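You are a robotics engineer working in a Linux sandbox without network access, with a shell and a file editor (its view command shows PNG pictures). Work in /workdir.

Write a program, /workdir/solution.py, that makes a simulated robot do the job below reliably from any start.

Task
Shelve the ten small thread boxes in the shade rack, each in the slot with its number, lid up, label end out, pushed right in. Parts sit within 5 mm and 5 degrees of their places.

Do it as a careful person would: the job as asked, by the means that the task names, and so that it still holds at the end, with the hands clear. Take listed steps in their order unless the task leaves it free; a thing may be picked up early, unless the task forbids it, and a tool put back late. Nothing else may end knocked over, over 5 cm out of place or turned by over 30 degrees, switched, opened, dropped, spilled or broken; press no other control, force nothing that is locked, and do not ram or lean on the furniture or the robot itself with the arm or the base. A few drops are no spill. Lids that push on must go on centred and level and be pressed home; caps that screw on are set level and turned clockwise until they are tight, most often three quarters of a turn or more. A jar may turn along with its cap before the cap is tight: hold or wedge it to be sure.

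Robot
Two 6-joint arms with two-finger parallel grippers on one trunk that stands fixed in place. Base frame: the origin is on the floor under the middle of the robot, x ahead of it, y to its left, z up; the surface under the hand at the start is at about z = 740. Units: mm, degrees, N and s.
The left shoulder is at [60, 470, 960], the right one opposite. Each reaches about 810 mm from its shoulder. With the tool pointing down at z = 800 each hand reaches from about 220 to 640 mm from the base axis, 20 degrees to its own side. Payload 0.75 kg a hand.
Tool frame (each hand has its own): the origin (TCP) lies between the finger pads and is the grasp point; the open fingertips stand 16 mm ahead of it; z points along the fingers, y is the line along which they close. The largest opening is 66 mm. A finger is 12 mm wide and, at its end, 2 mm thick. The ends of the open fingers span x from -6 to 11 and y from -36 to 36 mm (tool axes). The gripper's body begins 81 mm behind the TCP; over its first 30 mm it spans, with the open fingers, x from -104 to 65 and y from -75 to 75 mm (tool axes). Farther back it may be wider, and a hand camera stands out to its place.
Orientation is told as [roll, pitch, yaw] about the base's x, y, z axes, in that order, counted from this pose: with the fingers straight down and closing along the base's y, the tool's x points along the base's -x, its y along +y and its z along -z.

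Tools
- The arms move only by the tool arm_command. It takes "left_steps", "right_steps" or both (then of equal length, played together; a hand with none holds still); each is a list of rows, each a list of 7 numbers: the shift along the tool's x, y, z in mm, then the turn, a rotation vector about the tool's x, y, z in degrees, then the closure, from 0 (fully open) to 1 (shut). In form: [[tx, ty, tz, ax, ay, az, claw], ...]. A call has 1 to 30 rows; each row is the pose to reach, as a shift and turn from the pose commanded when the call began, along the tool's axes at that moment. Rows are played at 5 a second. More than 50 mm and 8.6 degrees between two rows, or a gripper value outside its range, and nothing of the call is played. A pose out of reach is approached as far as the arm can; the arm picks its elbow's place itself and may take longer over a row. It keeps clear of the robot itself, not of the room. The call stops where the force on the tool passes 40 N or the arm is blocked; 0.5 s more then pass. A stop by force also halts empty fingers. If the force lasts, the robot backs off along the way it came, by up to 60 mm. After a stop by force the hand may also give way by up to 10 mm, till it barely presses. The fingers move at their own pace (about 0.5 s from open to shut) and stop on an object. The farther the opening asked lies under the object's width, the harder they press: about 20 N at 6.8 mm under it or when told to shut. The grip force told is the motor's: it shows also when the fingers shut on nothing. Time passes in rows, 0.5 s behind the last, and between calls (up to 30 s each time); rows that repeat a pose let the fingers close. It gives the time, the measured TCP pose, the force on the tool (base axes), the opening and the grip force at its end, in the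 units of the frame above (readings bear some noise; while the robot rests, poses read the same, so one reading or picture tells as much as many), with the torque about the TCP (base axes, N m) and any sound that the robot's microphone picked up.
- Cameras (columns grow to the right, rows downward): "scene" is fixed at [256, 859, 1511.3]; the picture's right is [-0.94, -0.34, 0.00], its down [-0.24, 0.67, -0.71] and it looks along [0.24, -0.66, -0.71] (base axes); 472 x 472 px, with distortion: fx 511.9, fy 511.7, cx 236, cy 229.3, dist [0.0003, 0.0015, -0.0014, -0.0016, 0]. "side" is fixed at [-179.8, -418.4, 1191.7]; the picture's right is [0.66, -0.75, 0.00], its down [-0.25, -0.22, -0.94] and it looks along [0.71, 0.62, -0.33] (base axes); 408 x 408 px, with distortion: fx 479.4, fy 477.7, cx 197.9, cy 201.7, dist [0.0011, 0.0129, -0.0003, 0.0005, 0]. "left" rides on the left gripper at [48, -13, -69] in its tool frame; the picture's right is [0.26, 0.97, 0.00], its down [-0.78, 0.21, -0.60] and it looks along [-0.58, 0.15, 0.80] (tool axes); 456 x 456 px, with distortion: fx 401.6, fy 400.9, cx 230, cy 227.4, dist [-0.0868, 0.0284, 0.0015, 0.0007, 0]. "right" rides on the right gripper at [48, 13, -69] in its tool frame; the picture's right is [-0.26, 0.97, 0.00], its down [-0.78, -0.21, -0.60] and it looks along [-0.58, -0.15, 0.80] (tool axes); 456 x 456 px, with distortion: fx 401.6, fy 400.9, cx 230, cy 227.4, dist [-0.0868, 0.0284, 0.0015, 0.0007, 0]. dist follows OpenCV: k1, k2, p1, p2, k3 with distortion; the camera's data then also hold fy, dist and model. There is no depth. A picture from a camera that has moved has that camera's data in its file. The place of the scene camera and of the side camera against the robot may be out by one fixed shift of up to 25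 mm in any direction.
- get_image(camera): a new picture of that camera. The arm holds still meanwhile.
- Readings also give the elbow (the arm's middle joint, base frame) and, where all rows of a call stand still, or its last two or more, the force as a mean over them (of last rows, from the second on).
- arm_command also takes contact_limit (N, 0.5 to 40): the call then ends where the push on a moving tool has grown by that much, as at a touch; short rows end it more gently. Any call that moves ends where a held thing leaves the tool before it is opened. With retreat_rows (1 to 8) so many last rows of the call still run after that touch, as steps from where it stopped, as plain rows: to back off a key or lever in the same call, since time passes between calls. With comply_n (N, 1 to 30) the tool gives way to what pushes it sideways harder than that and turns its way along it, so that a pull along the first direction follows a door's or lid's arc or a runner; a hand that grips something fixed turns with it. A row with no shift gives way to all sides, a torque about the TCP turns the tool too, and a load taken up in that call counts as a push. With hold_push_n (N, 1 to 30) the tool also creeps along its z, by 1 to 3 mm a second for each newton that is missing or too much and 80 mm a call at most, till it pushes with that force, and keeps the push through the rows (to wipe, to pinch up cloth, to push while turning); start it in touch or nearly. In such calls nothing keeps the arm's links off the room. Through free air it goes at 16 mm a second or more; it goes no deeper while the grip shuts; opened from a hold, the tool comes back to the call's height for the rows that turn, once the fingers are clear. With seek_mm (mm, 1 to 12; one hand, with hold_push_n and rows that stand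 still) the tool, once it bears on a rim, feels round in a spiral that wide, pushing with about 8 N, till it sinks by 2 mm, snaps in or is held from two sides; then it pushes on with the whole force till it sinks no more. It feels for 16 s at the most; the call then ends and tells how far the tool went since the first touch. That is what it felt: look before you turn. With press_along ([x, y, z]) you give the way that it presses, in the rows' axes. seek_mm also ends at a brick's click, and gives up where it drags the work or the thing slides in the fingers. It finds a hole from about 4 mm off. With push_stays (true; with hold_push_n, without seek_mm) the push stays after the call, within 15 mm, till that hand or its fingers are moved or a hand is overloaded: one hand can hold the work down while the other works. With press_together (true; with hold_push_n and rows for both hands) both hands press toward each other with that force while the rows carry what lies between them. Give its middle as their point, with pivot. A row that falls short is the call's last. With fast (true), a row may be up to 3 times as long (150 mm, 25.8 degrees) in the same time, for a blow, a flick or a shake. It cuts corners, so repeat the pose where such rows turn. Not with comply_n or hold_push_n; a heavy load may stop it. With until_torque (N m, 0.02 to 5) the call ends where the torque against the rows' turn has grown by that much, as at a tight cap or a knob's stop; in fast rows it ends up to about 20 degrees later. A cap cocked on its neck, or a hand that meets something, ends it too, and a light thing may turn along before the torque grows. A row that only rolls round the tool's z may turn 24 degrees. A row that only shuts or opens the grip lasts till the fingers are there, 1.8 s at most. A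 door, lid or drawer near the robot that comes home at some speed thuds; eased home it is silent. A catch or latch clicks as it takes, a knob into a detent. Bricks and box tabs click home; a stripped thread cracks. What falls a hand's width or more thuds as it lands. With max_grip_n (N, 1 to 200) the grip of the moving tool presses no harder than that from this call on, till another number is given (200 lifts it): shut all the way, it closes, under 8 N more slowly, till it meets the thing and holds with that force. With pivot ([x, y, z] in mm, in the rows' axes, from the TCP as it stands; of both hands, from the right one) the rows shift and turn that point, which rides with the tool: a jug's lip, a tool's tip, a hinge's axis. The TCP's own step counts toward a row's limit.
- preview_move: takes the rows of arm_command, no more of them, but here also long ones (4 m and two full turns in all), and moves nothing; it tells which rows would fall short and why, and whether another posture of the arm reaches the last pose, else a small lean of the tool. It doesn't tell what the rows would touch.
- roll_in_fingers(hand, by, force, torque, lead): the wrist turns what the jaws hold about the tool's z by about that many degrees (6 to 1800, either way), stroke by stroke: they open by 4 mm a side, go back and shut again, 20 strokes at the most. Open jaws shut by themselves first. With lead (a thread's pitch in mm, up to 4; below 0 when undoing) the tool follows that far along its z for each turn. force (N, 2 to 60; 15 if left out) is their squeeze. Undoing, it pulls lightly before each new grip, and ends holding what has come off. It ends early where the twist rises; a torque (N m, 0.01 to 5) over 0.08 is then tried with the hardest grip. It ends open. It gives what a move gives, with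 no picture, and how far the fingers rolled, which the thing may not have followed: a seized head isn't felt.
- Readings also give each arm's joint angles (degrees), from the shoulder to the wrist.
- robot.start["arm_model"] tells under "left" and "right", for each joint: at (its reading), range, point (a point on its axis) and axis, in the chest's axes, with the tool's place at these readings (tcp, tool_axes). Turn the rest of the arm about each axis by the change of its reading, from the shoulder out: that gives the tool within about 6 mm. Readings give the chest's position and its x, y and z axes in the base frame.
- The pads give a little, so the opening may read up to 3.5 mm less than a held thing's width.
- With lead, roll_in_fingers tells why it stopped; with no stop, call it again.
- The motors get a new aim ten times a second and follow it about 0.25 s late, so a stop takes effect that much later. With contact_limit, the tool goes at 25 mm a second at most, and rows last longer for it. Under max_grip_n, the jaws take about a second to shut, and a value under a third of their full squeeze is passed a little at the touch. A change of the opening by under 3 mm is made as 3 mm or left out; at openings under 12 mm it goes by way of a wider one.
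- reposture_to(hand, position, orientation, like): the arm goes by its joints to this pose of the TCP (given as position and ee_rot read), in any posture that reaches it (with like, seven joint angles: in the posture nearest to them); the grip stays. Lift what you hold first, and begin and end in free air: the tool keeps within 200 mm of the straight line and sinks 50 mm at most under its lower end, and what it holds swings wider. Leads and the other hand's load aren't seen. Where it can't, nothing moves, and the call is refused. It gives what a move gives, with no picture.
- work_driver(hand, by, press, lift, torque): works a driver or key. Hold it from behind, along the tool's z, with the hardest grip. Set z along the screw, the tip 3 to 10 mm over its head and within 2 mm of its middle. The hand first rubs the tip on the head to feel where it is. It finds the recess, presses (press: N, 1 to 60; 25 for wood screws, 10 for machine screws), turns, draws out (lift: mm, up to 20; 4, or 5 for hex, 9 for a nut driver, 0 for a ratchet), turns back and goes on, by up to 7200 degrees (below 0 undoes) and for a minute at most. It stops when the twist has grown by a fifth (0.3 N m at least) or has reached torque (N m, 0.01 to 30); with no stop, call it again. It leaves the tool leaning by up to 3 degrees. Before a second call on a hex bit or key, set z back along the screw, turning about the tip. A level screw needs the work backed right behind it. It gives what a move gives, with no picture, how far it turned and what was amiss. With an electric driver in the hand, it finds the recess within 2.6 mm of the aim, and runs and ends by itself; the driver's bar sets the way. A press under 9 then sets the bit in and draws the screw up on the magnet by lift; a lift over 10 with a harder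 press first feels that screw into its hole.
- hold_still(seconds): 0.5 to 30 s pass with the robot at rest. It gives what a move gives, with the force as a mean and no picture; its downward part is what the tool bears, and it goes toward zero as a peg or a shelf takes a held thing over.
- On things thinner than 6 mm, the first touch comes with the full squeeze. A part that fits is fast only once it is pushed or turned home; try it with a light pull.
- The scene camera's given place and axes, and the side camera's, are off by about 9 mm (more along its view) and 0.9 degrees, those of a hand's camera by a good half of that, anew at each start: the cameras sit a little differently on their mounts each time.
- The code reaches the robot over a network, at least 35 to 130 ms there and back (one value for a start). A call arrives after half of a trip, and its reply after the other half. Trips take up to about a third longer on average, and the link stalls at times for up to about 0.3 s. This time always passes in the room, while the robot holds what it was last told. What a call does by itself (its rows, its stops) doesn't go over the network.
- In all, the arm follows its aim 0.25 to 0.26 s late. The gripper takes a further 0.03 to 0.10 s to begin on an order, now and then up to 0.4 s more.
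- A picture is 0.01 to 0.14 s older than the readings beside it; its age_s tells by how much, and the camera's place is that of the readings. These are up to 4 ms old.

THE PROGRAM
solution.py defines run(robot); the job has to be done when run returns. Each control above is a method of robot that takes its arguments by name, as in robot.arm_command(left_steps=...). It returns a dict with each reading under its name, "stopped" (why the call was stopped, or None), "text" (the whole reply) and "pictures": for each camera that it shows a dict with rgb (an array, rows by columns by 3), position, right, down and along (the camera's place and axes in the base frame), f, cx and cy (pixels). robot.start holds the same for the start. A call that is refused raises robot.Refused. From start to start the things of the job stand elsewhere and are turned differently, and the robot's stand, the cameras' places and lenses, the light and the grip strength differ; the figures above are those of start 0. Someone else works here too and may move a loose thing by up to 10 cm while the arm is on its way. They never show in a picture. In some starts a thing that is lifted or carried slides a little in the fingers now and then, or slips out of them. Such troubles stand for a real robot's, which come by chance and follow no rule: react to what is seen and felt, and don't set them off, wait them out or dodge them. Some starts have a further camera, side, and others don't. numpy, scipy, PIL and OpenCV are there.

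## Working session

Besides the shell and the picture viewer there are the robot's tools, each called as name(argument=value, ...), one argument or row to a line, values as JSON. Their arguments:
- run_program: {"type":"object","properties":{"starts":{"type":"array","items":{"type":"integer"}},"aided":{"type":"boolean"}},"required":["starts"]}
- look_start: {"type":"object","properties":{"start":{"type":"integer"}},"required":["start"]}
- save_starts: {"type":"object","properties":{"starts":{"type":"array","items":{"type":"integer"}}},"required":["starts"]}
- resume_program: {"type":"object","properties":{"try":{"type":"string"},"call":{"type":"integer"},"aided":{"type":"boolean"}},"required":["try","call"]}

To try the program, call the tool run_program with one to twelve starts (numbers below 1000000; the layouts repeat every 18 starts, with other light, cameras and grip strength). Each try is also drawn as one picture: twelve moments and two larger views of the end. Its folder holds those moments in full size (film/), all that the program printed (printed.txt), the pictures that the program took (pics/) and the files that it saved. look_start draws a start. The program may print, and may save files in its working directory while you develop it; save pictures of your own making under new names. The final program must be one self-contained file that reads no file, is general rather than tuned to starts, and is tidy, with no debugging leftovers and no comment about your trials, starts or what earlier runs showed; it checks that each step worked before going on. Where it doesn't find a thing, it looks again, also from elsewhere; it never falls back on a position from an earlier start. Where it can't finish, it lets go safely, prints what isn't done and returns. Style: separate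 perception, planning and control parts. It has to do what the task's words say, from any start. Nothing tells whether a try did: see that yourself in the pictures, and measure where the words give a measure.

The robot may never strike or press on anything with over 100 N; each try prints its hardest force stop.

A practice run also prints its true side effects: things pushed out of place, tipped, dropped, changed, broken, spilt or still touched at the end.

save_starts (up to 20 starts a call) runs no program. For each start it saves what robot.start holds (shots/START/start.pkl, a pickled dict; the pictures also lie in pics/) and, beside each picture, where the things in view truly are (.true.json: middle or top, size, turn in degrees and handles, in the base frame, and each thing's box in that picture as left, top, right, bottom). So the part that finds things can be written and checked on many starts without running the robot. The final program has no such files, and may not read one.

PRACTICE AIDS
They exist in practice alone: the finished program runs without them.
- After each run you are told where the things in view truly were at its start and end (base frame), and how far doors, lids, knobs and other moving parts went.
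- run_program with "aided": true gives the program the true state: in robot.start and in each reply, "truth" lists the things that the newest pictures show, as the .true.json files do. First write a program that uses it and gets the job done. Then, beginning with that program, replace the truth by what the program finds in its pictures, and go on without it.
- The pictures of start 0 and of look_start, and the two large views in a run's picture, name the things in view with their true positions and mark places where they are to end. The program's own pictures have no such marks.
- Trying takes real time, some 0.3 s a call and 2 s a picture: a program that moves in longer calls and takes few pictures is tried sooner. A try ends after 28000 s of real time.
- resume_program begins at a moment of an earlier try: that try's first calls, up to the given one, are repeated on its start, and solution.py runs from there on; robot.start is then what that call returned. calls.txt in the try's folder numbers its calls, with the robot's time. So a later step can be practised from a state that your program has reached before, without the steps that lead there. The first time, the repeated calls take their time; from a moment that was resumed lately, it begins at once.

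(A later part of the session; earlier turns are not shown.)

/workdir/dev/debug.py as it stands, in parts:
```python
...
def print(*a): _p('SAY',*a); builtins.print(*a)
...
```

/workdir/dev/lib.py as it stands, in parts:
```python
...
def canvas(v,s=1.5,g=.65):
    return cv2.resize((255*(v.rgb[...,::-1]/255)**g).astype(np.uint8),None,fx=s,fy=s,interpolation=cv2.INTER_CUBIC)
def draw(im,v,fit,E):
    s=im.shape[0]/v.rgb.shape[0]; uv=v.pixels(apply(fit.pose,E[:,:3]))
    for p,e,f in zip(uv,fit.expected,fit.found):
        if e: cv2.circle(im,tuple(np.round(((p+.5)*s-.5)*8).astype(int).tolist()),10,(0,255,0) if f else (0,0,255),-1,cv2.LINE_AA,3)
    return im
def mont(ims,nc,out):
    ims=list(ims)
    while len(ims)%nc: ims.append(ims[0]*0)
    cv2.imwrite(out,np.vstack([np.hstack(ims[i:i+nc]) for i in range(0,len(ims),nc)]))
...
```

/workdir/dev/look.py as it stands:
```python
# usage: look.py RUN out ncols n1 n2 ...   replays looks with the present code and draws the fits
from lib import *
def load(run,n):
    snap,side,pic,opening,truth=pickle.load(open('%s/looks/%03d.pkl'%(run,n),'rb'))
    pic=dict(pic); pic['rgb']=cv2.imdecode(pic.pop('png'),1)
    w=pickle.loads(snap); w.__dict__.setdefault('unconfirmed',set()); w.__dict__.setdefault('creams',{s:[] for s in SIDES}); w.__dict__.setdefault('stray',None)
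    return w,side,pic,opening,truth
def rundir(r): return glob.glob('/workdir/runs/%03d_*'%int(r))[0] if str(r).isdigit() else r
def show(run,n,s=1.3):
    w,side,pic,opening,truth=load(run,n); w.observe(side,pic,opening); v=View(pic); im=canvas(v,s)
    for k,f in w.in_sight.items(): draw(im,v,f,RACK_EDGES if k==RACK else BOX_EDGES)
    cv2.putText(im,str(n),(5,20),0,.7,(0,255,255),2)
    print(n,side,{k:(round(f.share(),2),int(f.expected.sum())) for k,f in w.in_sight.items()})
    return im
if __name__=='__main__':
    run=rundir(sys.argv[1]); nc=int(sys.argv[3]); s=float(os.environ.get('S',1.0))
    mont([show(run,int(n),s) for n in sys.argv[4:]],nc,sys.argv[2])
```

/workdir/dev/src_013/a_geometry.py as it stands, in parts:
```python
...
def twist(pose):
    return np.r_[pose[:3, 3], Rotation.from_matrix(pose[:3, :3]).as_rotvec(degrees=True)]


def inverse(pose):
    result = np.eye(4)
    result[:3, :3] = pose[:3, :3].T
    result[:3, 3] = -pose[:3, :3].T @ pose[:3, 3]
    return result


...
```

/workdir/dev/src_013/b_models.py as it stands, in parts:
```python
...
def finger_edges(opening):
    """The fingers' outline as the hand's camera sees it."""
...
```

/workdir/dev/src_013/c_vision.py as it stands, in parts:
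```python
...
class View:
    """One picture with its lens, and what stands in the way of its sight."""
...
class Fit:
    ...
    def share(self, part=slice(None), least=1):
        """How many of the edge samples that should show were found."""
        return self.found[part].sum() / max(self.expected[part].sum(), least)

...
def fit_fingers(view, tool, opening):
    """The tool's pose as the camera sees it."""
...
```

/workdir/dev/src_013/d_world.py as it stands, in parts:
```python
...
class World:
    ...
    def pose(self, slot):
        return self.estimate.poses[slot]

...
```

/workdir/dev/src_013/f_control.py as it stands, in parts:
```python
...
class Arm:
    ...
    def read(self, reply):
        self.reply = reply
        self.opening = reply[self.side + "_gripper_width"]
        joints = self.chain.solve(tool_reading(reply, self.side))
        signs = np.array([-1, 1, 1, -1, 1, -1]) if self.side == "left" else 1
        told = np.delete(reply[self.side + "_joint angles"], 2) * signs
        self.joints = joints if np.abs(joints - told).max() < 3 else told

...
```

```bash
cd /workdir/dev; cat src/g_task.py; cat debug.py; cat scan.sh
```

```text
# ======================================================================================
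# The task
# ======================================================================================

MOST_STEPS = 160
MOST_PUSHES = 4
SURVEY_SPOTS = [(-200, 110), (-200, 320), (-40, 280), (-200, -100), (-200, -310), (-40, -280)]


class Shelving:
    def __init__(self, robot):
        self.robot = robot
        self.world = World(robot.start)
        self.planner = Planner(self.world)
        self.arms = {side: Arm(robot, side, self.world) for side in SIDES}
        self.searches = dict.fromkeys(SLOTS, 0)
        self.pushes = dict.fromkeys(SLOTS, 0)
        self.second_looks = 3
        self.surveyed = False

    # ---- Moving

    def line(self, arm, poses, pace, tolerance=None, touching=False):
        arm.follow(self.planner.line(arm.side, [arm.pose, *poses]), pace, touching)
        if tolerance:
            arm.settle(poses[-1], tolerance)

    def travel(self, arm, goal):
        path = self.planner.route(arm.side, arm.pose, goal, arm.load and arm.load.pose)
        if path is None:
            raise Interrupted("no free path")
        arm.follow(path, CARRYING if arm.load else BRISK)

    def park(self, arm):
        if gap(arm.pose, self.planner.park_pose(arm.side)) > 30:
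            self.travel(arm, self.planner.park_pose(arm.side))

    def use(self, side):
        """This arm, with the other out of its way."""
        for other in SIDES:
            if other != side:
                self.park(self.arms[other])
        return self.arms[side]

    # ---- Looking

    def look_from(self, side, pose):
        """Goes there and looks; if the way is barred, it looks from where the hand has got to."""
        arm = self.arms[side]
        try:
            self.travel(self.use(side), pose)
            arm.set_opening(FULL_OPENING)
        except Interrupted as trouble:
            print(f"A viewpoint was not reached: {trouble}.")
        arm.look()

    def look_at(self, target, distance, side=None, **manner):
        side = side or self.planner.nearest_side(target)
        pose = self.planner.viewpoint(side, self.arms[side].pose, target, distance, **manner)
        if pose is not None:
            self.look_from(side, pose)

    def look_into_slots(self, y, distance=240, yaw=0):
        self.look_at(apply(self.world.rack, (-49, y, 85)), distance, self.planner.shelver, tilt=24.0, yaw=yaw)

    def find_rack(self):
        """Looks from one place after another till the rack and its swatches are known."""
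        world = self.world
        scouting = itertools.cycle(grid((280, 360), (200, -200, 50, 400, -400)))
        for attempt in range(14):
            if world.rack_known():
                break
            if world.rack is None or attempt % 3 == 2 and not world.rack_sure:
                x, y = next(scouting)
                self.look_from("left" if y > 0 else "right", tool_pose((x, y, 1100)))
            else:
                self.look_at(apply(world.rack, (-50, 0, 70)), 400 - 20 * (attempt % 3), self.planner.shelver,
                             tilt=-4.0, yaw=(-10, 5, -25)[attempt % 3], through=(-16, 0, 16))
        return world.rack_known()

    def survey(self):
        """Finds the rack, takes close views of it, which show the arm's errors, and then views of the whole board."""
        world = self.world
        if not self.find_rack():
            print("The rack was not found.")
            return False
        for y, tilt, yaw, distance in ((-90, 0, -25, 200), (-60, 24, 0, 170), (0, -10, 30, 220), (90, 8, 0, 170)):
            if world.rack_sure:
                self.look_at(apply(world.rack, (-50, y, 75)), distance, self.planner.shelver,
                             tilt=tilt, yaw=yaw, through=(-10, 0, 16))
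        for spot in SURVEY_SPOTS:
            if world.rack_sure:
                self.look_at(apply(world.rack, (*spot, 42)), 330, yaw=0)
        self.surveyed = world.rack_sure
        return True

    def search(self, slot):
        """One more look for a missing box: round its last place, then all over the board; at first only for its lid."""
        world, count = self.world, self.searches[slot]
        spots = [apply(world.rack, (*spot, 42)) for spot in SURVEY_SPOTS]
        if slot in world.estimate.poses:
            last = np.r_[world.pose(slot)[:2, 3], BOARD_Z + 42]
            around = [last + shift for shift in (-60 * X, 90 * Y, -90 * Y, 60 * X)]
            spots = [last] + around + sorted(spots, key=lambda spot: np.linalg.norm(spot - last))
        spots += list(apply(world.rack, grid((-130, -270), (-400, -210, 0, 210, 400), (42,))))
        self.searches[slot] = count + 1 if count + 1 < len(spots) else None
        if count < 2 and world.on_shelf(slot):
            self.look_into_slots(slot_pose(slot)[1, 3], 190, yaw=-20 * count)
        else:
            world.stray = slot if count else None
            self.look_at(spots[count], 340, yaw=(0, 30, -30)[count % 3])
            world.stray = None
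        if slot not in world.missing:
            self.searches[slot] = 0

    def inspect(self):
        """Looks over the rack's front; a box that does not show in its slot counts as missing."""
        for y in (-70, 70):
            self.look_into_slots(y)
        if self.world.rack_sure:
            self.world.missing |= self.world.unconfirmed

    # ---- Handling a box

    def sight_box(self, arm, slot, play, needed=True):
        """Looks, and gives the box's pose if it and the things round it are where they were."""
        world, before = self.world, self.world.pose(slot)
        arm.look()
        if needed and world.rack_sure and slot not in world.in_sight:
            world.missing.add(slot)
        moved = np.abs(twist(inverse(before) @ world.pose(slot))).max() > play
        if moved or world.missing - self.given_up() or not world.rack_sure:
            raise Interrupted("things are not where they were")
        return world.pose(slot)

    def pick(self, arm, job):
        world, slot = self.world, job.slot
        grasp, hover, load = job.pose(GRASPS), job.pose(HOVERS), Load(arm.side, slot, inverse(job.pose(HOLDS)))
        self.travel(arm, world.pose(slot) @ hover)
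        arm.set_opening(FULL_OPENING)
        box = self.sight_box(arm, slot, 12)
        cost, opening = self.planner.grasp_costs(arm.side, slot, box, grasp[None], hover[None])
        if cost[0] > job.cost + 15:
            raise Interrupted("no room for the fingers")
        arm.set_opening(opening[0])
        above = box @ withdrawn(grasp, 38)
        try:
            self.line(arm, [above], CARRYING, 1.5)
            box = self.sight_box(arm, slot, 4, needed=False)
            self.line(arm, [box @ grasp], GENTLE, 2.5, touching=True)
            arm.set_opening(0)
            if not load.fills(arm.opening):
                raise Interrupted("the fingers did not close on the box")
        except Interrupted:
            arm.set_opening(opening[0])
            self.line(arm, [above, box @ hover], CARRYING)
            arm.look()
            raise
        world.load = load
        self.line(arm, [raised(arm.pose, CARRY_LIFT)], GENTLE * 1.5)
        arm.look()
        if not arm.load.firm():
            self.lower(arm, box, withdrawn(grasp, 68))
            raise Interrupted("the box slid in the fingers")

    def check_load(self, arm):
        arm.look()
        if not (arm.load.measured and self.world.rack_sure):
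            raise Interrupted("the held box or the rack is not where it was")

    def set_down(self, arm, stage, hover):
        self.travel(arm, raised(stage, CARRY_LIFT) @ inverse(arm.load.pose))
        arm.look()
        self.lower(arm, stage, hover)

    def lower(self, arm, stage, hover):
        """Stands the held box on what is below, draws the fingers off it and looks."""
        slot, tool = arm.load.slot, stage @ inverse(arm.load.pose)
        if self.world.estimate.margin(arm.side, np.array([raised(tool, 10), tool])).min() < 0:
            tool = raised(arm.pose, stage[2, 3] - (arm.pose @ arm.load.pose)[2, 3])
        self.line(arm, [raised(tool, 10)], GENTLE * 1.5, touching=True)
        self.line(arm, [raised(tool, -1.5)], GENTLE / 2, touching=True)
        arm.set_opening(FULL_OPENING)
        self.world.release(arm.pose)
        self.line(arm, [stage @ withdrawn(inverse(stage) @ arm.pose, 44), stage @ hover], CARRYING)
        arm.look()
        if slot not in self.world.in_sight:
            self.world.missing.add(slot)

    def put_load_aside(self, arm):
        """Sets the held box down at a free place: flat or, if the hand would meet the board, on an edge."""
        load, grasp = arm.load, inverse(arm.load.pose)
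        box, hover = arm.pose @ load.pose, withdrawn(grasp, 68)
        for pitch in (0, 12, -12, 30, -30):
            rest = resting(frame(rotation=Y * pitch) @ inverse(QUARTER_TURNS[load.quarter]))
            stage = self.planner.best_stage(arm.side, load.slot, box, rest, grasp[None], hover[None])[2]
            if stage is not None:
                return self.set_down(arm, stage, hover)
        raise Interrupted("no place to put the box")

    def put_load_below(self, arm):
        stage = level(arm.pose @ arm.load.pose, BOARD_Z + BOX_HALF[2])
        self.lower(arm, stage, withdrawn(inverse(arm.load.pose), 68))

    def let_go(self, arm):
        """Frees a hand of its box: at a free place if it can, else on whatever is right below."""
        for put_down in (self.put_load_aside, self.put_load_aside, self.put_load_below):
            try:
                if arm.load:
                    put_down(arm)
            except Interrupted as trouble:
                print(f"The box was not set down as planned: {trouble}.")
        if arm.load:
            arm.set_opening(FULL_OPENING)
            self.world.lose(arm.pose)

    def steer(self, arm, box, tolerance):
        """Brings the held box to a pose, looks, and corrects; gives how far the box shifted in the fingers."""
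        before = arm.load.pose
        self.line(arm, [box @ inverse(before)], GENTLE, tolerance)
        self.check_load(arm)
        shift = np.abs(apply(arm.load.pose, BOX_POINTS) - apply(before, BOX_POINTS)).max()
        if shift < 3:
            arm.settle(box @ inverse(arm.load.pose), tolerance)
        return shift

    def insert(self, arm, slot):
        """Carries the held box into its slot, stage by stage, till it can rest on the shelf."""
        planner, load = self.planner, arm.load
        self.travel(arm, planner.entry(slot) @ inverse(load.pose))
        for _ in range(4):
            self.check_load(arm)
            grasp = inverse(load.pose)
            if np.isinf(planner.shelving_cost(slot, grasp, planner.loose_blocks(slot))):
                raise Interrupted("the box cannot be shelved as it is held")
            stations = ([(-61, 3.2), (-41, 2.8), (-22, 2.5)], [(-43, 4.0), (-22, 3.5)])[slot[0]]
            try:
                if all(self.steer(arm, planner.lane(slot, *station), 1.3) < 3 for station in stations):
                    return self.let_in(arm, slot, planner.release_depth(slot, grasp))
            except Interrupted:
                if not arm.load:
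                    raise
            self.draw_out(arm, slot)
        raise Interrupted("the box does not go in")

    def draw_out(self, arm, slot):
        entry = self.planner.entry(slot)
        depth = (inverse(entry) @ arm.pose @ arm.load.pose)[0, 3]
        back = frame(-self.world.rack[:3, 0] * max(depth, 0)) @ arm.pose
        self.line(arm, [back, entry @ inverse(arm.load.pose)], GENTLE, touching=True)

    def let_in(self, arm, slot, nose):
        grasp = inverse(arm.load.pose)
        self.line(arm, [self.planner.lane(slot, nose, 1.5) @ grasp], GENTLE, 2.5, touching=True)
        self.line(arm, [self.planner.lane(slot, nose, -0.5) @ grasp], GENTLE, touching=True)
        arm.set_opening(RELEASE_OPENING)
        self.world.release(arm.pose)
        self.line(arm, [self.planner.lane(slot, nose - self.planner.back_off(grasp), 3) @ grasp], GENTLE * 1.5)
        arm.look()

    def push(self, slot):
        """Pushes a box that rests in its lane home with both fingertips, draws back and looks."""
        planner, arm = self.planner, self.use(self.planner.shelver)
        home = SEATED_X - BOX_HALF[0]
        start = home + self.world.offset(slot)[0] - 14
        lean = planner.push_lean(slot, start)
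        self.pushes[slot] += 1
        if lean is None:
            raise Interrupted("no way to push the box")
        ready = planner.push_pose(slot, start, lean)
        if gap(arm.pose, ready) > 25:
            self.travel(arm, raised(planner.push_pose(slot, start - 30, lean), 20))
        arm.set_opening(PUSH_OPENING)
        self.line(arm, [ready], GENTLE * 1.5, 2.0)
        try:
            self.line(arm, [planner.push_pose(slot, home + 1.0, lean)], GENTLE, touching=True)
        finally:
            self.world.shove(slot, apply(arm.pose, FINGERTIP))
            back = planner.push_pose(slot, min(start, home - 50), lean)
            self.line(arm, [back, raised(back, 22)], CARRYING)
        arm.set_opening(FULL_OPENING)
        arm.look()

    def do(self, job):
        arm = self.use(job.side)
        try:
            self.pick(arm, job)
            if job.stage is None:
                self.insert(arm, job.slot)
            else:
                self.set_down(arm, job.stage, withdrawn(job.pose(HOLDS), 68) if job.quarter else job.pose(HOLD_HOVERS))
        except Interrupted:
            self.planner.note_setback(job)
            raise

    # ---- The whole job

    def given_up(self):
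        return {slot for slot in self.world.missing if self.searches[slot] is None}

    def left_to_do(self):
        return [slot for slot in SLOTS if not self.world.seated(slot)]

    def step(self):
        """Does the next thing; gives False when there is nothing more that can be done."""
        world = self.world
        sought = sorted(world.missing - self.given_up(), key=lambda slot: (self.searches[slot], slot))
        loose = [slot for slot in world.lying() if not world.seated(slot) and self.pushes[slot] < MOST_PUSHES]
        lined_up = [slot for slot in loose if world.in_lane(slot)]
        if world.load:
            self.let_go(self.arms[world.load.side])
        elif not (world.rack_known() and self.surveyed):
            return self.survey()
        elif sought:
            self.search(sought[0])
        elif lined_up:
            self.push(lined_up[0])
        elif job := loose and self.planner.next_job(loose):
            self.do(job)
        elif loose and self.second_looks:
            self.second_looks -= 1
            world.missing.update(loose)
        elif world.unconfirmed - world.missing - set(loose):
            self.inspect()
        else:
            return False
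        return True

    def work(self):
        for arm in self.arms.values():
            arm.read(self.robot.hold_still(seconds=0.5))
            arm.look()
        for _ in range(MOST_STEPS):
            try:
                if not self.step():
                    return
            except Interrupted as trouble:
                print(f"Trying again: {trouble}.")

    def finish(self):
        for arm in self.arms.values():
            try:
                self.let_go(arm)
                self.park(arm)
            except Interrupted as trouble:
                print(f"The {arm.side} hand could not draw back: {trouble}.")
        for tier, column in self.left_to_do():
            print(f"Not done: {('lower', 'upper')[tier]} shelf, slot {column + 1} from the left.")


def run(robot):
    shelving = Shelving(robot)
    shelving.work()
    shelving.finish()


# ---- development recorder
import copy, pickle, time, traceback, os
np.set_printoptions(suppress=True,linewidth=220,precision=1)
import sys,types
_m=sys.modules['sol']=types.ModuleType('sol')
for _k,_v in list(globals().items()):
    if isinstance(_v,type) and _v.__module__==__name__: _v.__module__='sol'; setattr(_m,_k,_v)
_S=dict(n=0,calls=0,t=0,truth=None); _MOV=[]
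import builtins
_LOG=open('log.txt','w')
def _p(*a): builtins.print('[%d %.0f]'%(_S['calls'],_S['t']),*a,file=_LOG,flush=True)
def print(*a): _p('SAY',*a); builtins.print(*a)
class _Rob:
    def __init__(s,r): s._r=r; s.start=r.start; s.Refused=r.Refused
    def __getattr__(s,k):
        f=getattr(s._r,k)
        def g(**kw):
            try: r=f(**kw)
            except s.Refused as e: _p('REFUSED',k,e); raise
            _S['calls']+=1; _S['t']=r.get('time_s',_S['t'])
            if 'truth' in r: _S['truth']=r['truth']
            if r.get('stopped'): _p('STOPPED',k,r['stopped'])
            if k!='get_image':
                x=[l for l in r['text'].split('\n') if not l.startswith(('left_','right_','time_s','chest','truth')) and l.strip()]
                x=[l for l in x if not l.startswith(('Played','played','left joints allow','right joints allow'))]
                if x and x!=_S.get('x'): _p('TEXT',str(x)[:300])
                _S['x']=x
            return r
        return g
def _nm(k): return 'rack' if k==RACK else '%d%d'%k
_obs=World.observe
def _observe(self,side,picture,opening):
    snap=pickle.dumps(self); t=time.process_time(); miss=set(self.missing); old={k:v.copy() for k,v in self.estimate.poses.items()}
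    q=self.estimate.chains[side].solve(View(picture).told@inverse(self.told_mounts[side])); t0=self.estimate.tool(side,q)
    r=_obs(self,side,picture,opening); n=_S['n']; _S['n']+=1
    os.makedirs('looks',exist_ok=True)
    pic={k:v for k,v in picture.items() if k!='rgb'}; pic['png']=cv2.imencode('.png',np.asarray(picture['rgb']))[1]
    pickle.dump((snap,side,pic,opening,_S['truth']),open('looks/%03d.pkl'%n,'wb'))
    o=['%s:%.2f/%d'%(_nm(k),f.share(),f.expected.sum()) for k,f in self.in_sight.items()]
    mv=['%s%s'%(_nm(k),twist(inverse(old[k])@p)) for k,p in self.estimate.poses.items() if k in old and np.abs(twist(inverse(old[k])@p)).max()>3 and k in self.in_sight and not (self.load and self.load.slot==k)]
    _p('look',n,side[0],*o,'dtool',self.estimate.tool(side,r)[:3,3]-t0[:3,3],('held %s %s'%(twist(inverse(self.load.pose)@DOWN),self.load.measured) if self.load else ''),('MOVED '+' '.join(mv) if mv else ''),('MISSING %s'%(self.missing-miss) if self.missing-miss else ''))
    if self.load and self.rack is not None:
        B=inverse(self.rack@slot_pose(self.load.slot))@self.estimate.tool(side,r)@self.load.pose
        if abs(B[1,3])<15 and B[0,3]>-190: _p('    nose',apply(B,(60+SEATED_X,0,0)),'rpy',twist(B)[3:])
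    _S['truth']=None
    return r
World.observe=_observe
_fol=Arm.follow
def _follow(self,path,pace,touching=False):
    q0=self.joints.copy(); s0=self.sense.copy(); _fol(self,path,pace,touching)
    e=self.pose[:3,3]-self.world.estimate.tool(self.side,path[-1])[:3,3]
    _MOV.append((self.side,q0,path[-1],self.joints.copy(),self.aim.copy(),s0,self.sense.copy(),pace,touching,self.load is not None))
    if os.environ.get('V') or VERBOSE: _p('  mv',self.side[0],pace,self.pose[:3,3].round(),'err',e,'w',self.opening)
Arm.follow=_follow
def _wrap(name,desc):
    f=getattr(Shelving,name)
    def g(self,*a,**k):
        _p(name.upper(),desc(self,*a)); r=f(self,*a,**k)
        if name=='push': _p('  offset',self.world.offset(a[0]))
        return r
    setattr(Shelving,name,g)
_wrap('do',lambda s,j:(j.side,j.slot,'%.0f'%j.cost,GRASP_TABLE[j.choice],j.quarter,twist(s.world.pose(j.slot)),None if j.stage is None else twist(j.stage)[[0,1,5]]))
_wrap('push',lambda s,k:(k,s.world.offset(k)))
_wrap('search',lambda s,k:k)
_wrap('put_load_aside',lambda s,a:'')
_wrap('draw_out',lambda s,a,k:'')
_wrap('finish',lambda s:(twist(s.world.rack),[s.world.offset(k)[0].round(1).item() for k in s.world.lying()],s.world.estimate.errors,s.world.finger_share))
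_run=run
VERBOSE=True
def run(robot):
    _S['truth']=robot.start.get('truth')
    try: _run(_Rob(robot))
    except Exception: traceback.print_exc(); print(traceback.format_exc())
    pickle.dump(_MOV,open('moves.pkl','wb'))
#!/bin/bash
for d in /workdir/runs/$1*; do f=$d/log.txt; [ -f $f ] || f=$d/printed.txt; echo "== $d  DO:$(grep -c '] DO' $f) PUSH:$(grep -c '] PUSH' $f) SEARCH:$(grep -c '] SEARCH' $f)"; grep -E "HARNESS|Trying|viewpoint|MOVED|MISSING|STOPPED|REFUSED|TEXT|PUT_LOAD|DRAW_OUT|Not done|False|Error" $f | grep -v "joints allow" | sed -E 's/ (rack|[01][0-4]):[0-9.]+\/[0-9]+//g; s/dtool \[[^]]*\]//; s/ +/ /g' | cut -c1-${W:-170} | head -${N:-25}; done
```

```bash
cd /workdir/dev; cat > unused.py <<'EOF'
import ast,re,collections,glob
src=''.join(open(f).read() for f in sorted(glob.glob('/workdir/dev/src/*.py')))
tree=ast.parse(src)
names=collections.Counter(n.id for n in ast.walk(tree) if isinstance(n,ast.Name) and isinstance(n.ctx,ast.Load))
attrs=collections.Counter(n.attr for n in ast.walk(tree) if isinstance(n,ast.Attribute) and isinstance(n.ctx,ast.Load))
for n in tree.body:
    if isinstance(n,(ast.FunctionDef,ast.ClassDef)) and not names[n.name]: print('unused top',n.name)
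    if isinstance(n,ast.Assign):
        for t in ast.walk(n.targets[0]):
            if isinstance(t,ast.Name) and not names[t.id]: print('unused const',t.id)
    if isinstance(n,ast.ClassDef):
        for m in n.body:
            if isinstance(m,ast.FunctionDef) and not m.name.startswith('__') and not attrs[m.name]: print('unused method',n.name,m.name)
for n in ast.walk(tree):
    if isinstance(n,ast.Attribute) and isinstance(n.ctx,ast.Store) and not attrs[n.attr]: print('unused attr',n.attr)
top={n.name for n in tree.body if isinstance(n,(ast.FunctionDef,ast.ClassDef))}
for f in ast.walk(tree):
    if isinstance(f,ast.FunctionDef):
        st={n.id for n in ast.walk(f) if isinstance(n,ast.Name) and isinstance(n.ctx,ast.Store)}|{a.arg for a in f.args.args}
        ld={n.id for n in ast.walk(f) if isinstance(n,ast.Name) and isinstance(n.ctx,ast.Load)}
        u=st-ld-{'_','self'}
        if u: print('unused local',f.name,u)
        if st&top: print('shadows',f.name,st&top)
EOF
python unused.py; grep -n "#" src/*.py | grep -v "# ====" 
```

```text
unused top run
shadows panel {'level'}
shadows sample {'grid'}
unused local hover_pose {'along'}
src/a_geometry.py:15:# Geometry
src/b_models.py:2:# Part models
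src/b_models.py:7:# Box axes: origin in the middle, x from the label end to the nose, z through the lid.
src/b_models.py:13:# Rack axes: origin under the middle, x into the slots, y to the left, z up.
src/b_models.py:20:# Finger corners in tool axes, y counted outward from the inner face.
src/b_models.py:125:# The ways in which a fallen box may come to rest: flat, leaning on something, or on an end.
src/c_vision.py:2:# Perception: pictures in, poses in the camera's axes out
src/c_vision.py:6:BLOOM = 0.37  # pixels by which a bright area spreads over its edge
src/d_world.py:2:# World state: what the pictures so far say about the arms, the rack and the boxes
src/d_world.py:10:# An arm's error terms: joint offsets, sag under its own weight, shift of its base, twist of its flange,
src/d_world.py:11:# and a twist that holds only near the present posture.
src/e_planning.py:2:# Planning: poses and paths from the world state; nothing here moves the robot
src/e_planning.py:36:# Grasps across the box, in its axes. The box rights itself between the fingers of a rolled tool.
src/e_planning.py:102:    # ---- Looking
src/e_planning.py:117:    # ---- Grasping
src/e_planning.py:145:    # ---- Shelving
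src/e_planning.py:213:    # ---- Choosing the next job
src/e_planning.py:302:    # ---- Paths
src/f_control.py:2:# Control: moving one arm against its friction and working its fingers
src/g_task.py:2:# The task
src/g_task.py:21:    # ---- Moving
src/g_task.py:45:    # ---- Looking
src/g_task.py:123:    # ---- Handling a box
src/g_task.py:296:    # ---- The whole job
```

```bash
cd /workdir/dev; export OMP_NUM_THREADS=1 OPENBLAS_NUM_THREADS=1; cat held.py | head -40; grep -nE "look 7[2-9] |DO |SAY" ../runs/013_start26/log.txt | cut -c1-260 | tail -30
```

```text
# held.py out ncols RUNDIR:n ...   draws the held-box fit
from look import *
ims=[]
for a in sys.argv[3:]:
    r,n=a.split(':'); run='/workdir/runs/'+r; w,side,pic,opening,truth=load(run,int(n))
    v=View(pic); joints=w.estimate.chains[side].solve(v.told@inverse(w.told_mounts[side])); w.last_joints[side]=joints
    mount=w.estimate.mounts[side]; v.mask_fingers(inverse(mount),opening); im=canvas(v,.8)
    if w.load:
        held=w.load.pose; bl=w.cover(side,w.load.slot); g=fit_held_box(v,inverse(mount),held,bl)
        if g: draw(im,v,g,BOX_EDGES); print(a,[(int(g.found[p].sum()),int(g.expected[p].sum())) for p in (OVAL,LABEL,OUTLINE)],twist(inverse(held)@mount@g.pose))
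        else: print(a,'none',project_edges(v,inverse(mount)@held,BOX_EDGES,bl)[2].sum())
    cv2.putText(im,a,(5,20),0,.6,(0,255,255),2); ims.append(im)
mont(ims,int(sys.argv[2]),sys.argv[1])
27:[30 51] DO ('left', (1, 3), '2', array([-34.,   3.,  12.,   0.,   0.]), 0, array([ 326.4,  257.3,  766.9,   -0.2,   -0.1, -114.8]), None)
58:[60 110] DO ('left', (1, 4), '3', array([-34.,   3.,  12.,   0.,   0.]), 0, array([292.9,  26.1, 767.3,   0.1,   0.1, 103.1]), None)
88:[89 160] DO ('left', (0, 2), '3', array([-26.,   3.,   6.,   0.,   0.]), 0, array([337.1, 410.4, 767. ,  -0. ,   0.1,   0.2]), None)
119:[117 208] DO ('left', (0, 4), '7', array([-26.,   3.,   6.,   0.,   0.]), 0, array([531.5, 440.1, 766.9,  -0. ,   0.1,  30.8]), None)
151:[148 261] DO ('left', (1, 1), '11', array([-34.,  16.,   6.,   0.,   0.]), 0, array([341.2, 492.4, 766.8,  -0. ,   0.1,   1.7]), None)
178:[173 306] DO ('right', (1, 0), '21', array([-14.,   3.,   6.,   0.,   0.]), 0, array([ 338.4, -123.1,  766.9,   -0. ,    0.1,    0.2]), array([347.3, -36.4, -79.7]))
193:[189 346] DO ('left', (1, 0), '2', array([-34.,   3.,  12.,   0.,   0.]), 0, array([346.5, -36.5, 767. ,  -0.1,   0.1, -80. ]), None)
221:[216 398] DO ('right', (0, 3), '22', array([-14.,   3.,   6.,   0.,   0.]), 0, array([ 343.6, -204.8,  767.1,   -0.1,   -0. , -178.5]), array([317.1, -96.3, -79.7]))
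235:[235 455] look 72 r 03:0.97/138 dtool [-0.   0.2 -0. ]   
236:[235 455] DO ('left', (0, 3), '2', array([-26.,   3.,  12.,   0.,   0.]), 0, array([316.8, -97.9, 767. ,  -0.2,   0. , -79.7]), None)
239:[238 468] look 73 l 01:0.96/77 03:1.00/129 dtool [ 0.4 -0.2 -0.4]   
242:[241 471] look 74 l 03:0.98/110 dtool [-0.2 -0.1  0. ]   
245:[245 477] look 75 l dtool [-0.   0.   0.1] held [-26.   0.   3.   0. -12.   0.] False  
249:[250 485] look 76 l 03:1.00/96 dtool [-0.3  0.1 -0. ]   
250:[250 485] SAY Trying again: the box slid in the fingers.
251:[250 485] DO ('left', (0, 3), '5', array([-26.,   3.,  24.,   0.,   0.]), 0, array([320.2, -98. , 768.2,   0.7,  -0. , -81.1]), None)
253:[252 487] look 77 l 01:1.00/60 03:0.99/123 dtool [0.1 0.2 0.2]   
256:[255 490] look 78 l 03:0.93/106 dtool [ 0.2 -0.2 -0. ]   
259:[259 496] look 79 l 03:0.93/120 dtool [-0.  0.  0.] held [-29.6  -3.4   2.    0.  -23.1   0.8] True  
282:[279 529] DO ('right', (0, 1), '24', array([-14.,   3.,   6.,   0.,   0.]), 0, array([ 491.4, -180.3,  767.1,    0.2,    0.1,  121.6]), array([346.3,  54. , 100.3]))
300:[298 572] DO ('left', (0, 1), '2', array([-26.,   3.,  12.,   0.,   0.]), 0, array([344.7,  54.1, 767. ,  -0.1,  -0.1, 100.6]), None)
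332:[329 632] DO ('left', (0, 0), '30', array([-42.,   3.,  12.,   0., 180.]), 0, array([496.3, 349.8, 766.9,   0.2,   0.1, 179.5]), array([ 374.9,  354.4, -159.7]))
346:[344 659] DO ('left', (0, 0), '0', array([-26.,   3.,  12.,   0.,   0.]), 0, array([ 375. ,  353.7,  768.7,   -0.8,   -1. , -160. ]), None)
377:[376 724] DO ('right', (1, 2), '32', array([-34.,   9.,  18.,   0.,   0.]), 0, array([498. , -60.1, 767. ,  -0.1,   0.1,  -0.5]), array([376.9, -65.6, -19.7]))
392:[392 755] DO ('left', (1, 2), '1', array([-34.,   3.,  12.,   0.,   0.]), 0, array([376.7, -65.4, 767.1,  -0. ,   0.2, -19.7]), None)
```

```bash
cd /workdir/dev; export OMP_NUM_THREADS=1 OPENBLAS_NUM_THREADS=1; python held.py /workdir/v/h26.png 2 013_start26:75 013_start26:79
```

```text
013_start26:75 none 131
013_start26:79 [(56, 56), (25, 25), (31, 39)] [ 3.66  2.99  1.45  0.15 -0.91 -0.76]
```

View /workdir/v/h26.png

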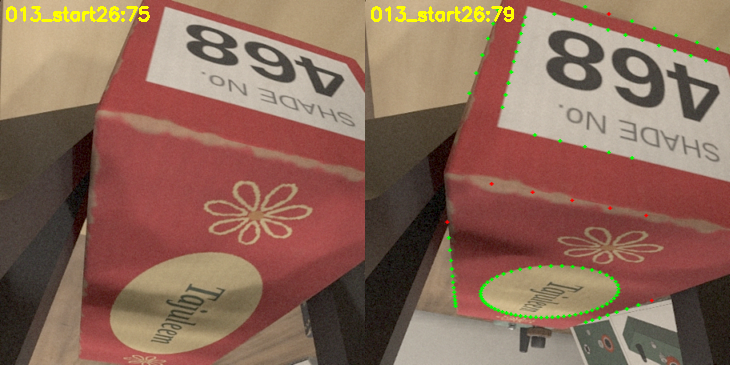

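```bash
cd /workdir/dev; export OMP_NUM_THREADS=1 OPENBLAS_NUM_THREADS=1; cat look.py; grep -E "held" ../runs/013_start26/log.txt | sed -E 's/.*look ([0-9]+) (.).*held/\1 \2/' | head -70 | paste - - - ; grep FINISH -A6 ../runs/013_start26/log.txt | cut -c1-600
```

```text
# usage: look.py RUN out ncols n1 n2 ...   replays looks with the present code and draws the fits
from lib import *
def load(run,n):
    snap,side,pic,opening,truth=pickle.load(open('%s/looks/%03d.pkl'%(run,n),'rb'))
    pic=dict(pic); pic['rgb']=cv2.imdecode(pic.pop('png'),1)
    w=pickle.loads(snap); w.__dict__.setdefault('unconfirmed',set()); w.__dict__.setdefault('creams',{s:[] for s in SIDES}); w.__dict__.setdefault('stray',None)
    return w,side,pic,opening,truth
def rundir(r): return glob.glob('/workdir/runs/%03d_*'%int(r))[0] if str(r).isdigit() else r
def show(run,n,s=1.3):
    w,side,pic,opening,truth=load(run,n); w.observe(side,pic,opening); v=View(pic); im=canvas(v,s)
    for k,f in w.in_sight.items(): draw(im,v,f,RACK_EDGES if k==RACK else BOX_EDGES)
    cv2.putText(im,str(n),(5,20),0,.7,(0,255,255),2)
    print(n,side,{k:(round(f.share(),2),int(f.expected.sum())) for k,f in w.in_sight.items()})
    return im
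if __name__=='__main__':
    run=rundir(sys.argv[1]); nc=int(sys.argv[3]); s=float(os.environ.get('S',1.0))
    mont([show(run,int(n),s) for n in sys.argv[4:]],nc,sys.argv[2])
15 l [-34.6  -3.3   1.6  -0.  -11.9   1.2] True  	16 l [-34.6  -3.3   1.6  -0.1 -11.9   1.2] True  	17 l [-34.6  -3.3   1.6  -0.1 -12.    1.1] True  
18 l [-34.6  -3.3   1.6  -0.1 -12.    1.1] True  	23 l [-33.7  -3.4   1.8   0.3 -12.4   1.1] True  	24 l [-33.7  -3.4   1.8   0.3 -12.5   1.1] True  
25 l [-33.7  -3.4   1.8   0.3 -12.5   1.1] True  	26 l [-33.7  -3.4   1.8   0.3 -12.5   1.1] True  	31 l [-26.8  -3.3   2.9   0.1  -5.8   1.9] True  
32 l [-26.8  -3.3   2.9   0.1  -5.8   1.9] True  	33 l [-26.8  -3.3   2.9   0.1  -5.9   1.9] True  	34 l [-26.8  -3.4   2.9   0.1  -5.9   1.9] True  
35 l [-26.8  -3.3   2.9   0.1  -5.9   1.9] True  	40 l [-26.4  -3.4   2.8   0.3  -6.    1.9] True  	41 l [-26.4  -3.4   2.8   0.3  -6.    1.9] True  
42 l [-26.4  -3.4   2.8   0.3  -6.1   1.9] True  	43 l [-26.4  -3.4   2.8   0.3  -6.1   1.9] True  	44 l [-26.4  -3.4   2.8   0.3  -6.1   1.9] True  
49 l [-35.   -3.4  16.    0.3  -5.7   1.3] True  	50 l [-35.   -3.4  16.    0.3  -5.7   1.3] True  	51 l [-35.   -3.4  16.    0.3  -5.7   1.3] True  
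52 l [-35.   -3.4  16.    0.3  -5.7   1.3] True  	57 r [-13.1   0.2   3.2  -0.2  -6.   -0.2] True  	58 r [-13.1   0.2   3.2  -0.2  -6.   -0.3] True  
62 l [-35.5  -3.4   2.5   0.4 -11.8   1.2] True  	63 l [-35.5  -3.4   2.5   0.5 -11.9   1.2] True  	64 l [-35.6  -3.4   2.6   0.5 -11.9   1.2] True  
65 l [-35.5  -3.4   2.5   0.4 -11.9   1.2] True  	70 r [-13.6   0.3   4.   -0.7  -5.7  -0.2] True  	71 r [-13.6   0.3   4.   -0.7  -5.7  -0.2] True  
75 l [-26.   0.   3.   0. -12.   0.] False  	79 l [-29.6  -3.4   2.    0.  -23.1   0.8] True  	80 l [-29.6  -3.4   2.    0.  -23.1   0.8] True  
81 l [-29.6  -3.4   2.1   0.  -23.1   0.8] True  	82 l [-29.6  -3.4   2.    0.  -23.1   0.8] True  	83 l [-29.6  -3.4   2.1   0.  -23.1   0.8] True  
88 r [-13.6   0.2   1.6   0.4  -6.2   1.1] True  	89 r [-13.6   0.2   1.6   0.4  -6.3   1.1] True  	93 l [-25.   -3.5   1.7   0.4 -12.1   0.4] True  
94 l [-25.1  -3.5   1.7   0.4 -12.2   0.4] True  	95 l [-25.   -3.5   1.7   0.4 -12.2   0.4] True  	96 l [-25.   -3.5   1.7   0.4 -12.2   0.4] True  
97 l [-25.   -3.5   1.7   0.3 -12.2   0.4] True  	102 l [  44.     3.4    2.5  -18.3   -0.6 -177.9] True  	103 l [  44.     3.4    2.5  -18.3   -0.5 -177.9] True  
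107 l [-25.9  -3.3   1.7  -0.1 -12.2   0.5] True  	108 l [-25.9  -3.3   1.7  -0.1 -12.2   0.5] True  	109 l [-25.9  -3.3   1.7  -0.1 -12.2   0.5] True  
110 l [-25.9  -3.3   1.7  -0.1 -12.3   0.5] True  	111 l [-25.9  -3.3   1.7  -0.1 -12.3   0.5] True  	116 r [-35.    0.3   8.3  -0.1 -17.6   0.2] True  
117 r [-35.    0.3   8.3  -0.1 -17.7   0.2] True  	121 l [-35.   -3.5   2.4   0.7 -12.    1.9] True  	122 l [-35.   -3.5   2.3   0.7 -12.1   1.9] True  
123 l [-35.   -3.5   2.4   0.7 -12.    1.9] True  	124 l [-35.   -3.5   2.3   0.7 -12.1   1.9] True  	
[423 809] FINISH (array([530.8, 145.3, 746. ,  -0. ,   0. ,   0.3]), [-1.4, -1.2, -1.3, -1.4, -2.0, -1.1, -1.0, -1.4, -1.4, -1.6], {'left': array([-0.6,  0. ,  0.6,  2.5, -0.1, -2. ,  0.1,  0.1,  0.1, -1.8,  1.7,  2.7,  0.1, -3.2, -3.7, -0.1, -0.3, -0.1,  0.5, -0.4,  0.1, -0. ,  0. , -0. ]), 'right': array([-0.4, -0.2,  0.4,  2.3,  0.4, -0.9, -0.2, -0.1,  0. ,  2.9,  2. ,  1. , -0.2, -0.8,  0.4,  0.1, -0.1, -0. , -0.1, -0.1, -0. , -0. ,  0. , -0. ])}, {'left': np.float64(0.7727272727272727), 'right': np.float64(0.9850746268656716)})
[424 813]   mv l 34.0 [ 300.  471. 1070.] err [-0.3  0.6  0.2] w 65.9
```

```bash
cd /workdir/dev; export OMP_NUM_THREADS=1 OPENBLAS_NUM_THREADS=1; cat lib.py; cat fing.py | head -40; cat > heldstat.py <<'EOF'
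import glob,re,sys,numpy as np
for d in sorted(sum([glob.glob('/workdir/runs/%s*'%a) for a in sys.argv[1:]],[])):
    try: L=open(d+'/log.txt').read()
    except: continue
    o={'l':[],'r':[]}
    for m in re.finditer(r'look \d+ (.) .*held \[([^\]]*)\] True',L):
        v=np.array(m.group(2).split(),float)
        if abs(v[5])<20 and abs(v[3])<5: o[m.group(1)].append(v)
    fs=re.findall(r"'(left|right)': (?:np.float64\()?([01]\.\d+)\)?[,}]",L[L.rfind('FINISH'):])
    print(d.split('/')[-1],[(k,np.median(v,0)[[1,2,3,5]].round(1).tolist() if v else None) for k,v in o.items()],[round(float(b),2) for a,b in fs])
EOF
python heldstat.py 010 011 012 013
```

```text
import glob,os,pickle,json,sys
from scipy.optimize import least_squares,linear_sum_assignment
_d=os.path.dirname(os.path.abspath(__file__))
for _f in sorted(glob.glob(_d+'/src/*.py')): exec(compile(open(_f).read(),_f,'exec'))
import types
_m=sys.modules['sol']=types.ModuleType('sol')
for _k,_v in list(globals().items()):
    if isinstance(_v,type) and _v.__module__==__name__: _v.__module__='sol'; setattr(_m,_k,_v)
np.set_printoptions(suppress=True,linewidth=200,precision=2)
R0=np.diag([-1.,1,-1])
def toolpose(r,side):
    M=frame(r[side+'_position']); M[:3,:3]=Rotation.from_euler('xyz',r[side+'_ee_rot'],degrees=True).as_matrix()@R0; return M
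def canvas(v,s=1.5,g=.65):
    return cv2.resize((255*(v.rgb[...,::-1]/255)**g).astype(np.uint8),None,fx=s,fy=s,interpolation=cv2.INTER_CUBIC)
def draw(im,v,fit,E):
    s=im.shape[0]/v.rgb.shape[0]; uv=v.pixels(apply(fit.pose,E[:,:3]))
    for p,e,f in zip(uv,fit.expected,fit.found):
        if e: cv2.circle(im,tuple(np.round(((p+.5)*s-.5)*8).astype(int).tolist()),10,(0,255,0) if f else (0,0,255),-1,cv2.LINE_AA,3)
    return im
def mont(ims,nc,out):
    ims=list(ims)
    while len(ims)%nc: ims.append(ims[0]*0)
    cv2.imwrite(out,np.vstack([np.hstack(ims[i:i+nc]) for i in range(0,len(ims),nc)]))
def nominal_mount(side):
    s=1 if side=='left' else -1
    d=pickle.load(open('/workdir/shots/0/start.pkl','rb')); M=inverse(toolpose(d,side))@View(d['pictures'][side]).told; M[:3,3]=[48,-13*s,-69]; return M
import sys; sys.path.insert(0,'dev')
import lib; from lib import *
# initial finger model from hand-picked points in start 0
mt=nominal_mount('left'); LOG=pickle.load(open('runs/003_start0/log.pkl','rb')); v=View(LOG[0]['reply']['pictures']['left'])
for s in range(0,18,3):
    d=pickle.load(open(f'shots/{s}/start.pkl','rb')); print(twist(inverse(toolpose(d,'left'))@View(d['pictures']['left']).told),twist(inverse(toolpose(d,'right'))@View(d['pictures']['right']).told))
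z=lambda *p:np.array(p)/2.5-.5
def f(x):
    A,Ai,B,D,C=np.array([x[0],2,16]),np.array([x[0],0,16]),np.array([x[1],0,16]),np.array([x[2],x[3],-20]),np.array([x[4],x[5],-30]); tool=inverse(mt@frame(x[6:9])); o=[]
    for s,a,ai,b,e1,e3 in ((-1,z(247,275),z(257,279),z(251,371),z(0,300),z(0,875)),(1,z(925,436),z(915,435),z(875,512),z(1140,570),z(995,1140))):
        P=lambda p:apply(tool,(p+Y*33)*(1,s,1))
        o+=[*(v.pixels(P(A))-a),*(v.pixels(P(Ai))-ai),*(v.pixels(P(B))-b)]
        for p,q,e in ((A,D,e1),(B,C,e3)):
            n=np.cross(P(p),P(q)); o.append(400*n@v.rays([e])[0]/np.linalg.norm(n))
    return np.r_[o,.2*(x[0]+x[1]-5)]
s=least_squares(f,[8,-3,20,20,-20,3,0,0,0]); print(s.x,s.fun)
010_start12 [('l', [0.0, 0.9, 0.1, -0.2]), ('r', [0.1, 5.9, -0.6, 0.0])] [0.97, 0.87]
010_start13 [('l', [0.0, 3.5, 0.1, -0.3]), ('r', [0.1, 6.8, 0.0, 0.2])] [0.93, 0.94]
010_start14 [('l', [0.0, 2.1, 0.2, -0.1]), ('r', [0.2, -0.2, -0.4, -0.9])] [0.77, 0.86]
010_start15 [('l', [-0.1, 1.0, 0.3, -0.3]), ('r', [0.1, 3.9, -0.7, -0.2])] [0.73, 0.96]
010_start16 [('l', [0.0, 2.4, 0.1, -0.2]), ('r', None)] [0.9, 0.99]
010_start17 [('l', [0.1, 2.0, 0.0, 0.0]), ('r', [0.2, 0.1, -0.4, 0.0])] [0.88, 0.96]
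010_start18 [('l', [0.0, 2.4, 0.1, 0.0]), ('r', None)] [0.94, 0.96]
010_start19 [('l', [0.0, 1.8, 0.3, 0.3]), ('r', None)] [0.86, 1.0]
010_start20 [('l', [-0.1, 2.6, 0.1, -0.1]), ('r', [0.2, 4.7, -0.4, -0.1])] [0.86, 0.98]
010_start21 [('l', [0.0, 1.7, 0.2, -0.3]), ('r', None)] [0.84, 0.96]
010_start22 [('l', [0.0, 2.4, 0.3, 0.0]), ('r', [-0.1, 6.1, -0.4, -0.8])] [0.97, 0.97]
010_start23 [('l', [0.0, 1.8, 0.2, -0.2]), ('r', [-0.1, 0.8, -0.2, -0.1])] [0.79, 0.94]
011_start0 [('l', [0.0, 2.7, 0.2, 0.4]), ('r', None)] [0.84, 1.0]
011_start1 [('l', [0.1, 1.7, 0.1, 0.3]), ('r', None)] [0.81, 0.93]
011_start2 [('l', [0.0, 2.8, 0.0, 0.2]), ('r', [0.0, 3.4, -0.7, 0.0])] [0.8, 0.96]
011_start3 [('l', [-0.0, 2.6, 0.4, -0.0]), ('r', None)] [0.92, 0.93]
012_start0 [('l', [0.0, 3.1, 0.1, 0.0]), ('r', None)] [0.84, 1.0]
012_start1 [('l', [0.0, 2.5, 0.1, 0.1]), ('r', None)] [0.81, 0.93]
012_start4 [('l', [0.0, 1.5, 0.3, 0.4]), ('r', None)] [0.92, 0.94]
012_start5 [('l', [0.0, 2.9, 0.0, -0.1]), ('r', [0.0, 5.7, -0.2, -0.6])] [0.82, 1.0]
012_start6 [('l', [-0.1, 2.2, 0.2, 0.2]), ('r', [0.2, 7.8, -0.3, -0.2])] [0.9, 0.96]
012_start7 [('l', [0.0, 2.7, 0.1, -0.1]), ('r', [0.0, 3.8, -0.6, 0.2])] [0.86, 0.92]
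012_start8 [('l', [0.0, 2.2, 0.2, -0.1]), ('r', [0.1, 1.7, -0.5, -0.6])] [0.77, 0.98]
012_start9 [('l', [0.0, 2.6, 0.2, 0.3]), ('r', None)] [0.93, 1.0]
013_start24 [('l', [-0.1, 2.3, 0.3, 0.1]), ('r', [0.2, 5.9, -0.2, 0.1])] [0.9, 0.95]
013_start25 [('l', [0.0, 2.2, 0.1, 0.2]), ('r', [0.1, 1.9, -0.1, -0.2])] [0.87, 0.99]
013_start26 [('l', [-3.4, 2.1, 0.3, 1.2]), ('r', [0.2, 3.6, -0.2, 0.0])] [0.77, 0.99]
013_start27 [('l', [0.0, 2.2, 0.2, -0.2]), ('r', None)] [0.93, 1.0]
013_start28 [('l', [0.1, 4.0, 0.2, -0.5]), ('r', None)] [0.9, 0.9]
013_start29 [('l', [0.0, 2.4, 0.3, 0.3]), ('r', [0.1, 0.8, -0.2, 0.6])] [0.93, 0.94]
013_start30 [('l', [0.0, 2.4, 0.3, -0.2]), ('r', [0.2, 5.9, -0.4, -0.7])] [0.84, 0.99]
013_start31 [('l', [0.0, 2.3, 0.3, -0.1]), ('r', [0.1, 6.6, -0.5, -0.5])] [0.99, 0.91]
013_start32 [('l', [0.0, 1.9, 0.3, 0.2]), ('r', [0.3, -0.8, -0.7, -0.1])] [0.89, 0.97]
013_start33 [('l', [0.0, 2.1, 0.5, 0.5]), ('r', [0.0, 0.3, -1.3, -0.5])] [0.76, 0.91]
013_start34 [('l', [0.0, 1.7, 0.1, -0.3]), ('r', None)] [0.93, 0.95]
013_start35 [('l', [0.0, 2.5, 0.3, -0.1]), ('r', [0.0, -0.1, -0.7, 0.1])] [0.88, 0.95]
```

```bash
cd /workdir/dev; export OMP_NUM_THREADS=1 OPENBLAS_NUM_THREADS=1; head -14 ../runs/013_start26/log.txt | cut -c1-200; cat > ff.py <<'EOF'
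from look import *
ims=[]
for a in sys.argv[3:]:
    r,n=a.split(':'); run='/workdir/runs/'+r; w,side,pic,opening,truth=load(run,int(n))
    v=View(pic); tool=inverse(w.told_mounts[side]); f=fit_fingers(v,tool,opening); im=canvas(v,1.0,.5)
    draw(im,v,f,finger_edges(opening)); print(a,side,opening,f.share(least=50),f.expected.sum(),twist(f.pose@inverse(tool)),twist(inverse(tool)@f.pose))
    cv2.putText(im,a,(5,20),0,.6,(0,255,255),2); ims.append(im)
mont(ims,int(sys.argv[2]),sys.argv[1])
EOF
python ff.py /workdir/v/ff.png 3 013_start26:{0,2,3,4,5,6}
```

```text
[4 3] look 0 l rack:0.97/580 dtool [5.9 7.3 3.4]   
[6 7] look 1 r dtool [0. 0. 0.]   
[7 10]   mv r 34.0 [ 300. -471. 1071.] err [-0.3 -0.8  0.9] w 65.9
[8 12]   mv l 34.0 [ 297.  155. 1079.] err [ 0.1 -0.3 -1.1] w 65.9
[9 12] look 2 l rack:1.00/610 13:1.00/129 14:1.00/113 dtool [ 0.5 -0.2 -0.1]  MOVED rack[-0.7  4.3  0.   0.  -0.   1.3] 
[10 15]   mv l 34.0 [417.  82. 923.] err [ 0.3  0.4 -0.2] w 65.9
[11 15] look 3 l rack:1.00/224 dtool [-0.7 -0.3 -0.3]   
[12 18]   mv l 34.0 [406.  77. 871.] err [-0.8 -0.1  0.3] w 65.9
[13 18] look 4 l rack:0.99/301 dtool [-0.6  0.9 -0. ]   
[14 21]   mv l 34.0 [445. 101. 952.] err [-0.2  0.1 -0.6] w 65.9
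[15 21] look 5 l rack:0.94/542 dtool [ 1.6 -1.7  0.3]   
[16 24]   mv l 34.0 [421. 226. 891.] err [-0.2  0.1 -0.3] w 65.9
[17 24] look 6 l rack:0.95/294 dtool [ 0.  -0.2  0.2]   
[18 28]   mv l 34.0 [ 281.  219. 1036.] err [-0.1  0.6 -0.8] w 65.9
013_start26:0 left 65.9 0.7727272727272727 66 [  2.47   3.76 -10.82  -0.22   0.43  -0.52] [  3.88   2.15 -11.11  -0.09  -0.2   -0.67]
013_start26:2 left 65.9 0.84 75 [ 5.95  2.72 -4.86  0.   -0.09  0.54] [ 2.2   5.45 -5.52 -0.24  0.07  0.49]
013_start26:3 left 65.9 0.7866666666666666 75 [ 5.4   2.24 -4.32 -0.04  0.19  0.24] [ 2.17  5.31 -4.84 -0.3   0.04  0.07]
013_start26:4 left 65.9 0.45588235294117646 68 [ 3.44  2.42 -9.63 -0.08  0.18  0.24] [ 4.55  2.62 -9.24 -0.3  -0.    0.09]
013_start26:5 left 65.9 0.84 75 [ 5.85  2.78 -4.83  0.03 -0.02  0.56] [ 2.17  5.46 -5.52 -0.3   0.11  0.46]
013_start26:6 left 65.9 0.7230769230769231 65 [  2.16   4.54 -11.32   0.1    0.69  -0.23] [  3.95   2.22 -11.71  -0.38   0.2   -0.6 ]
```

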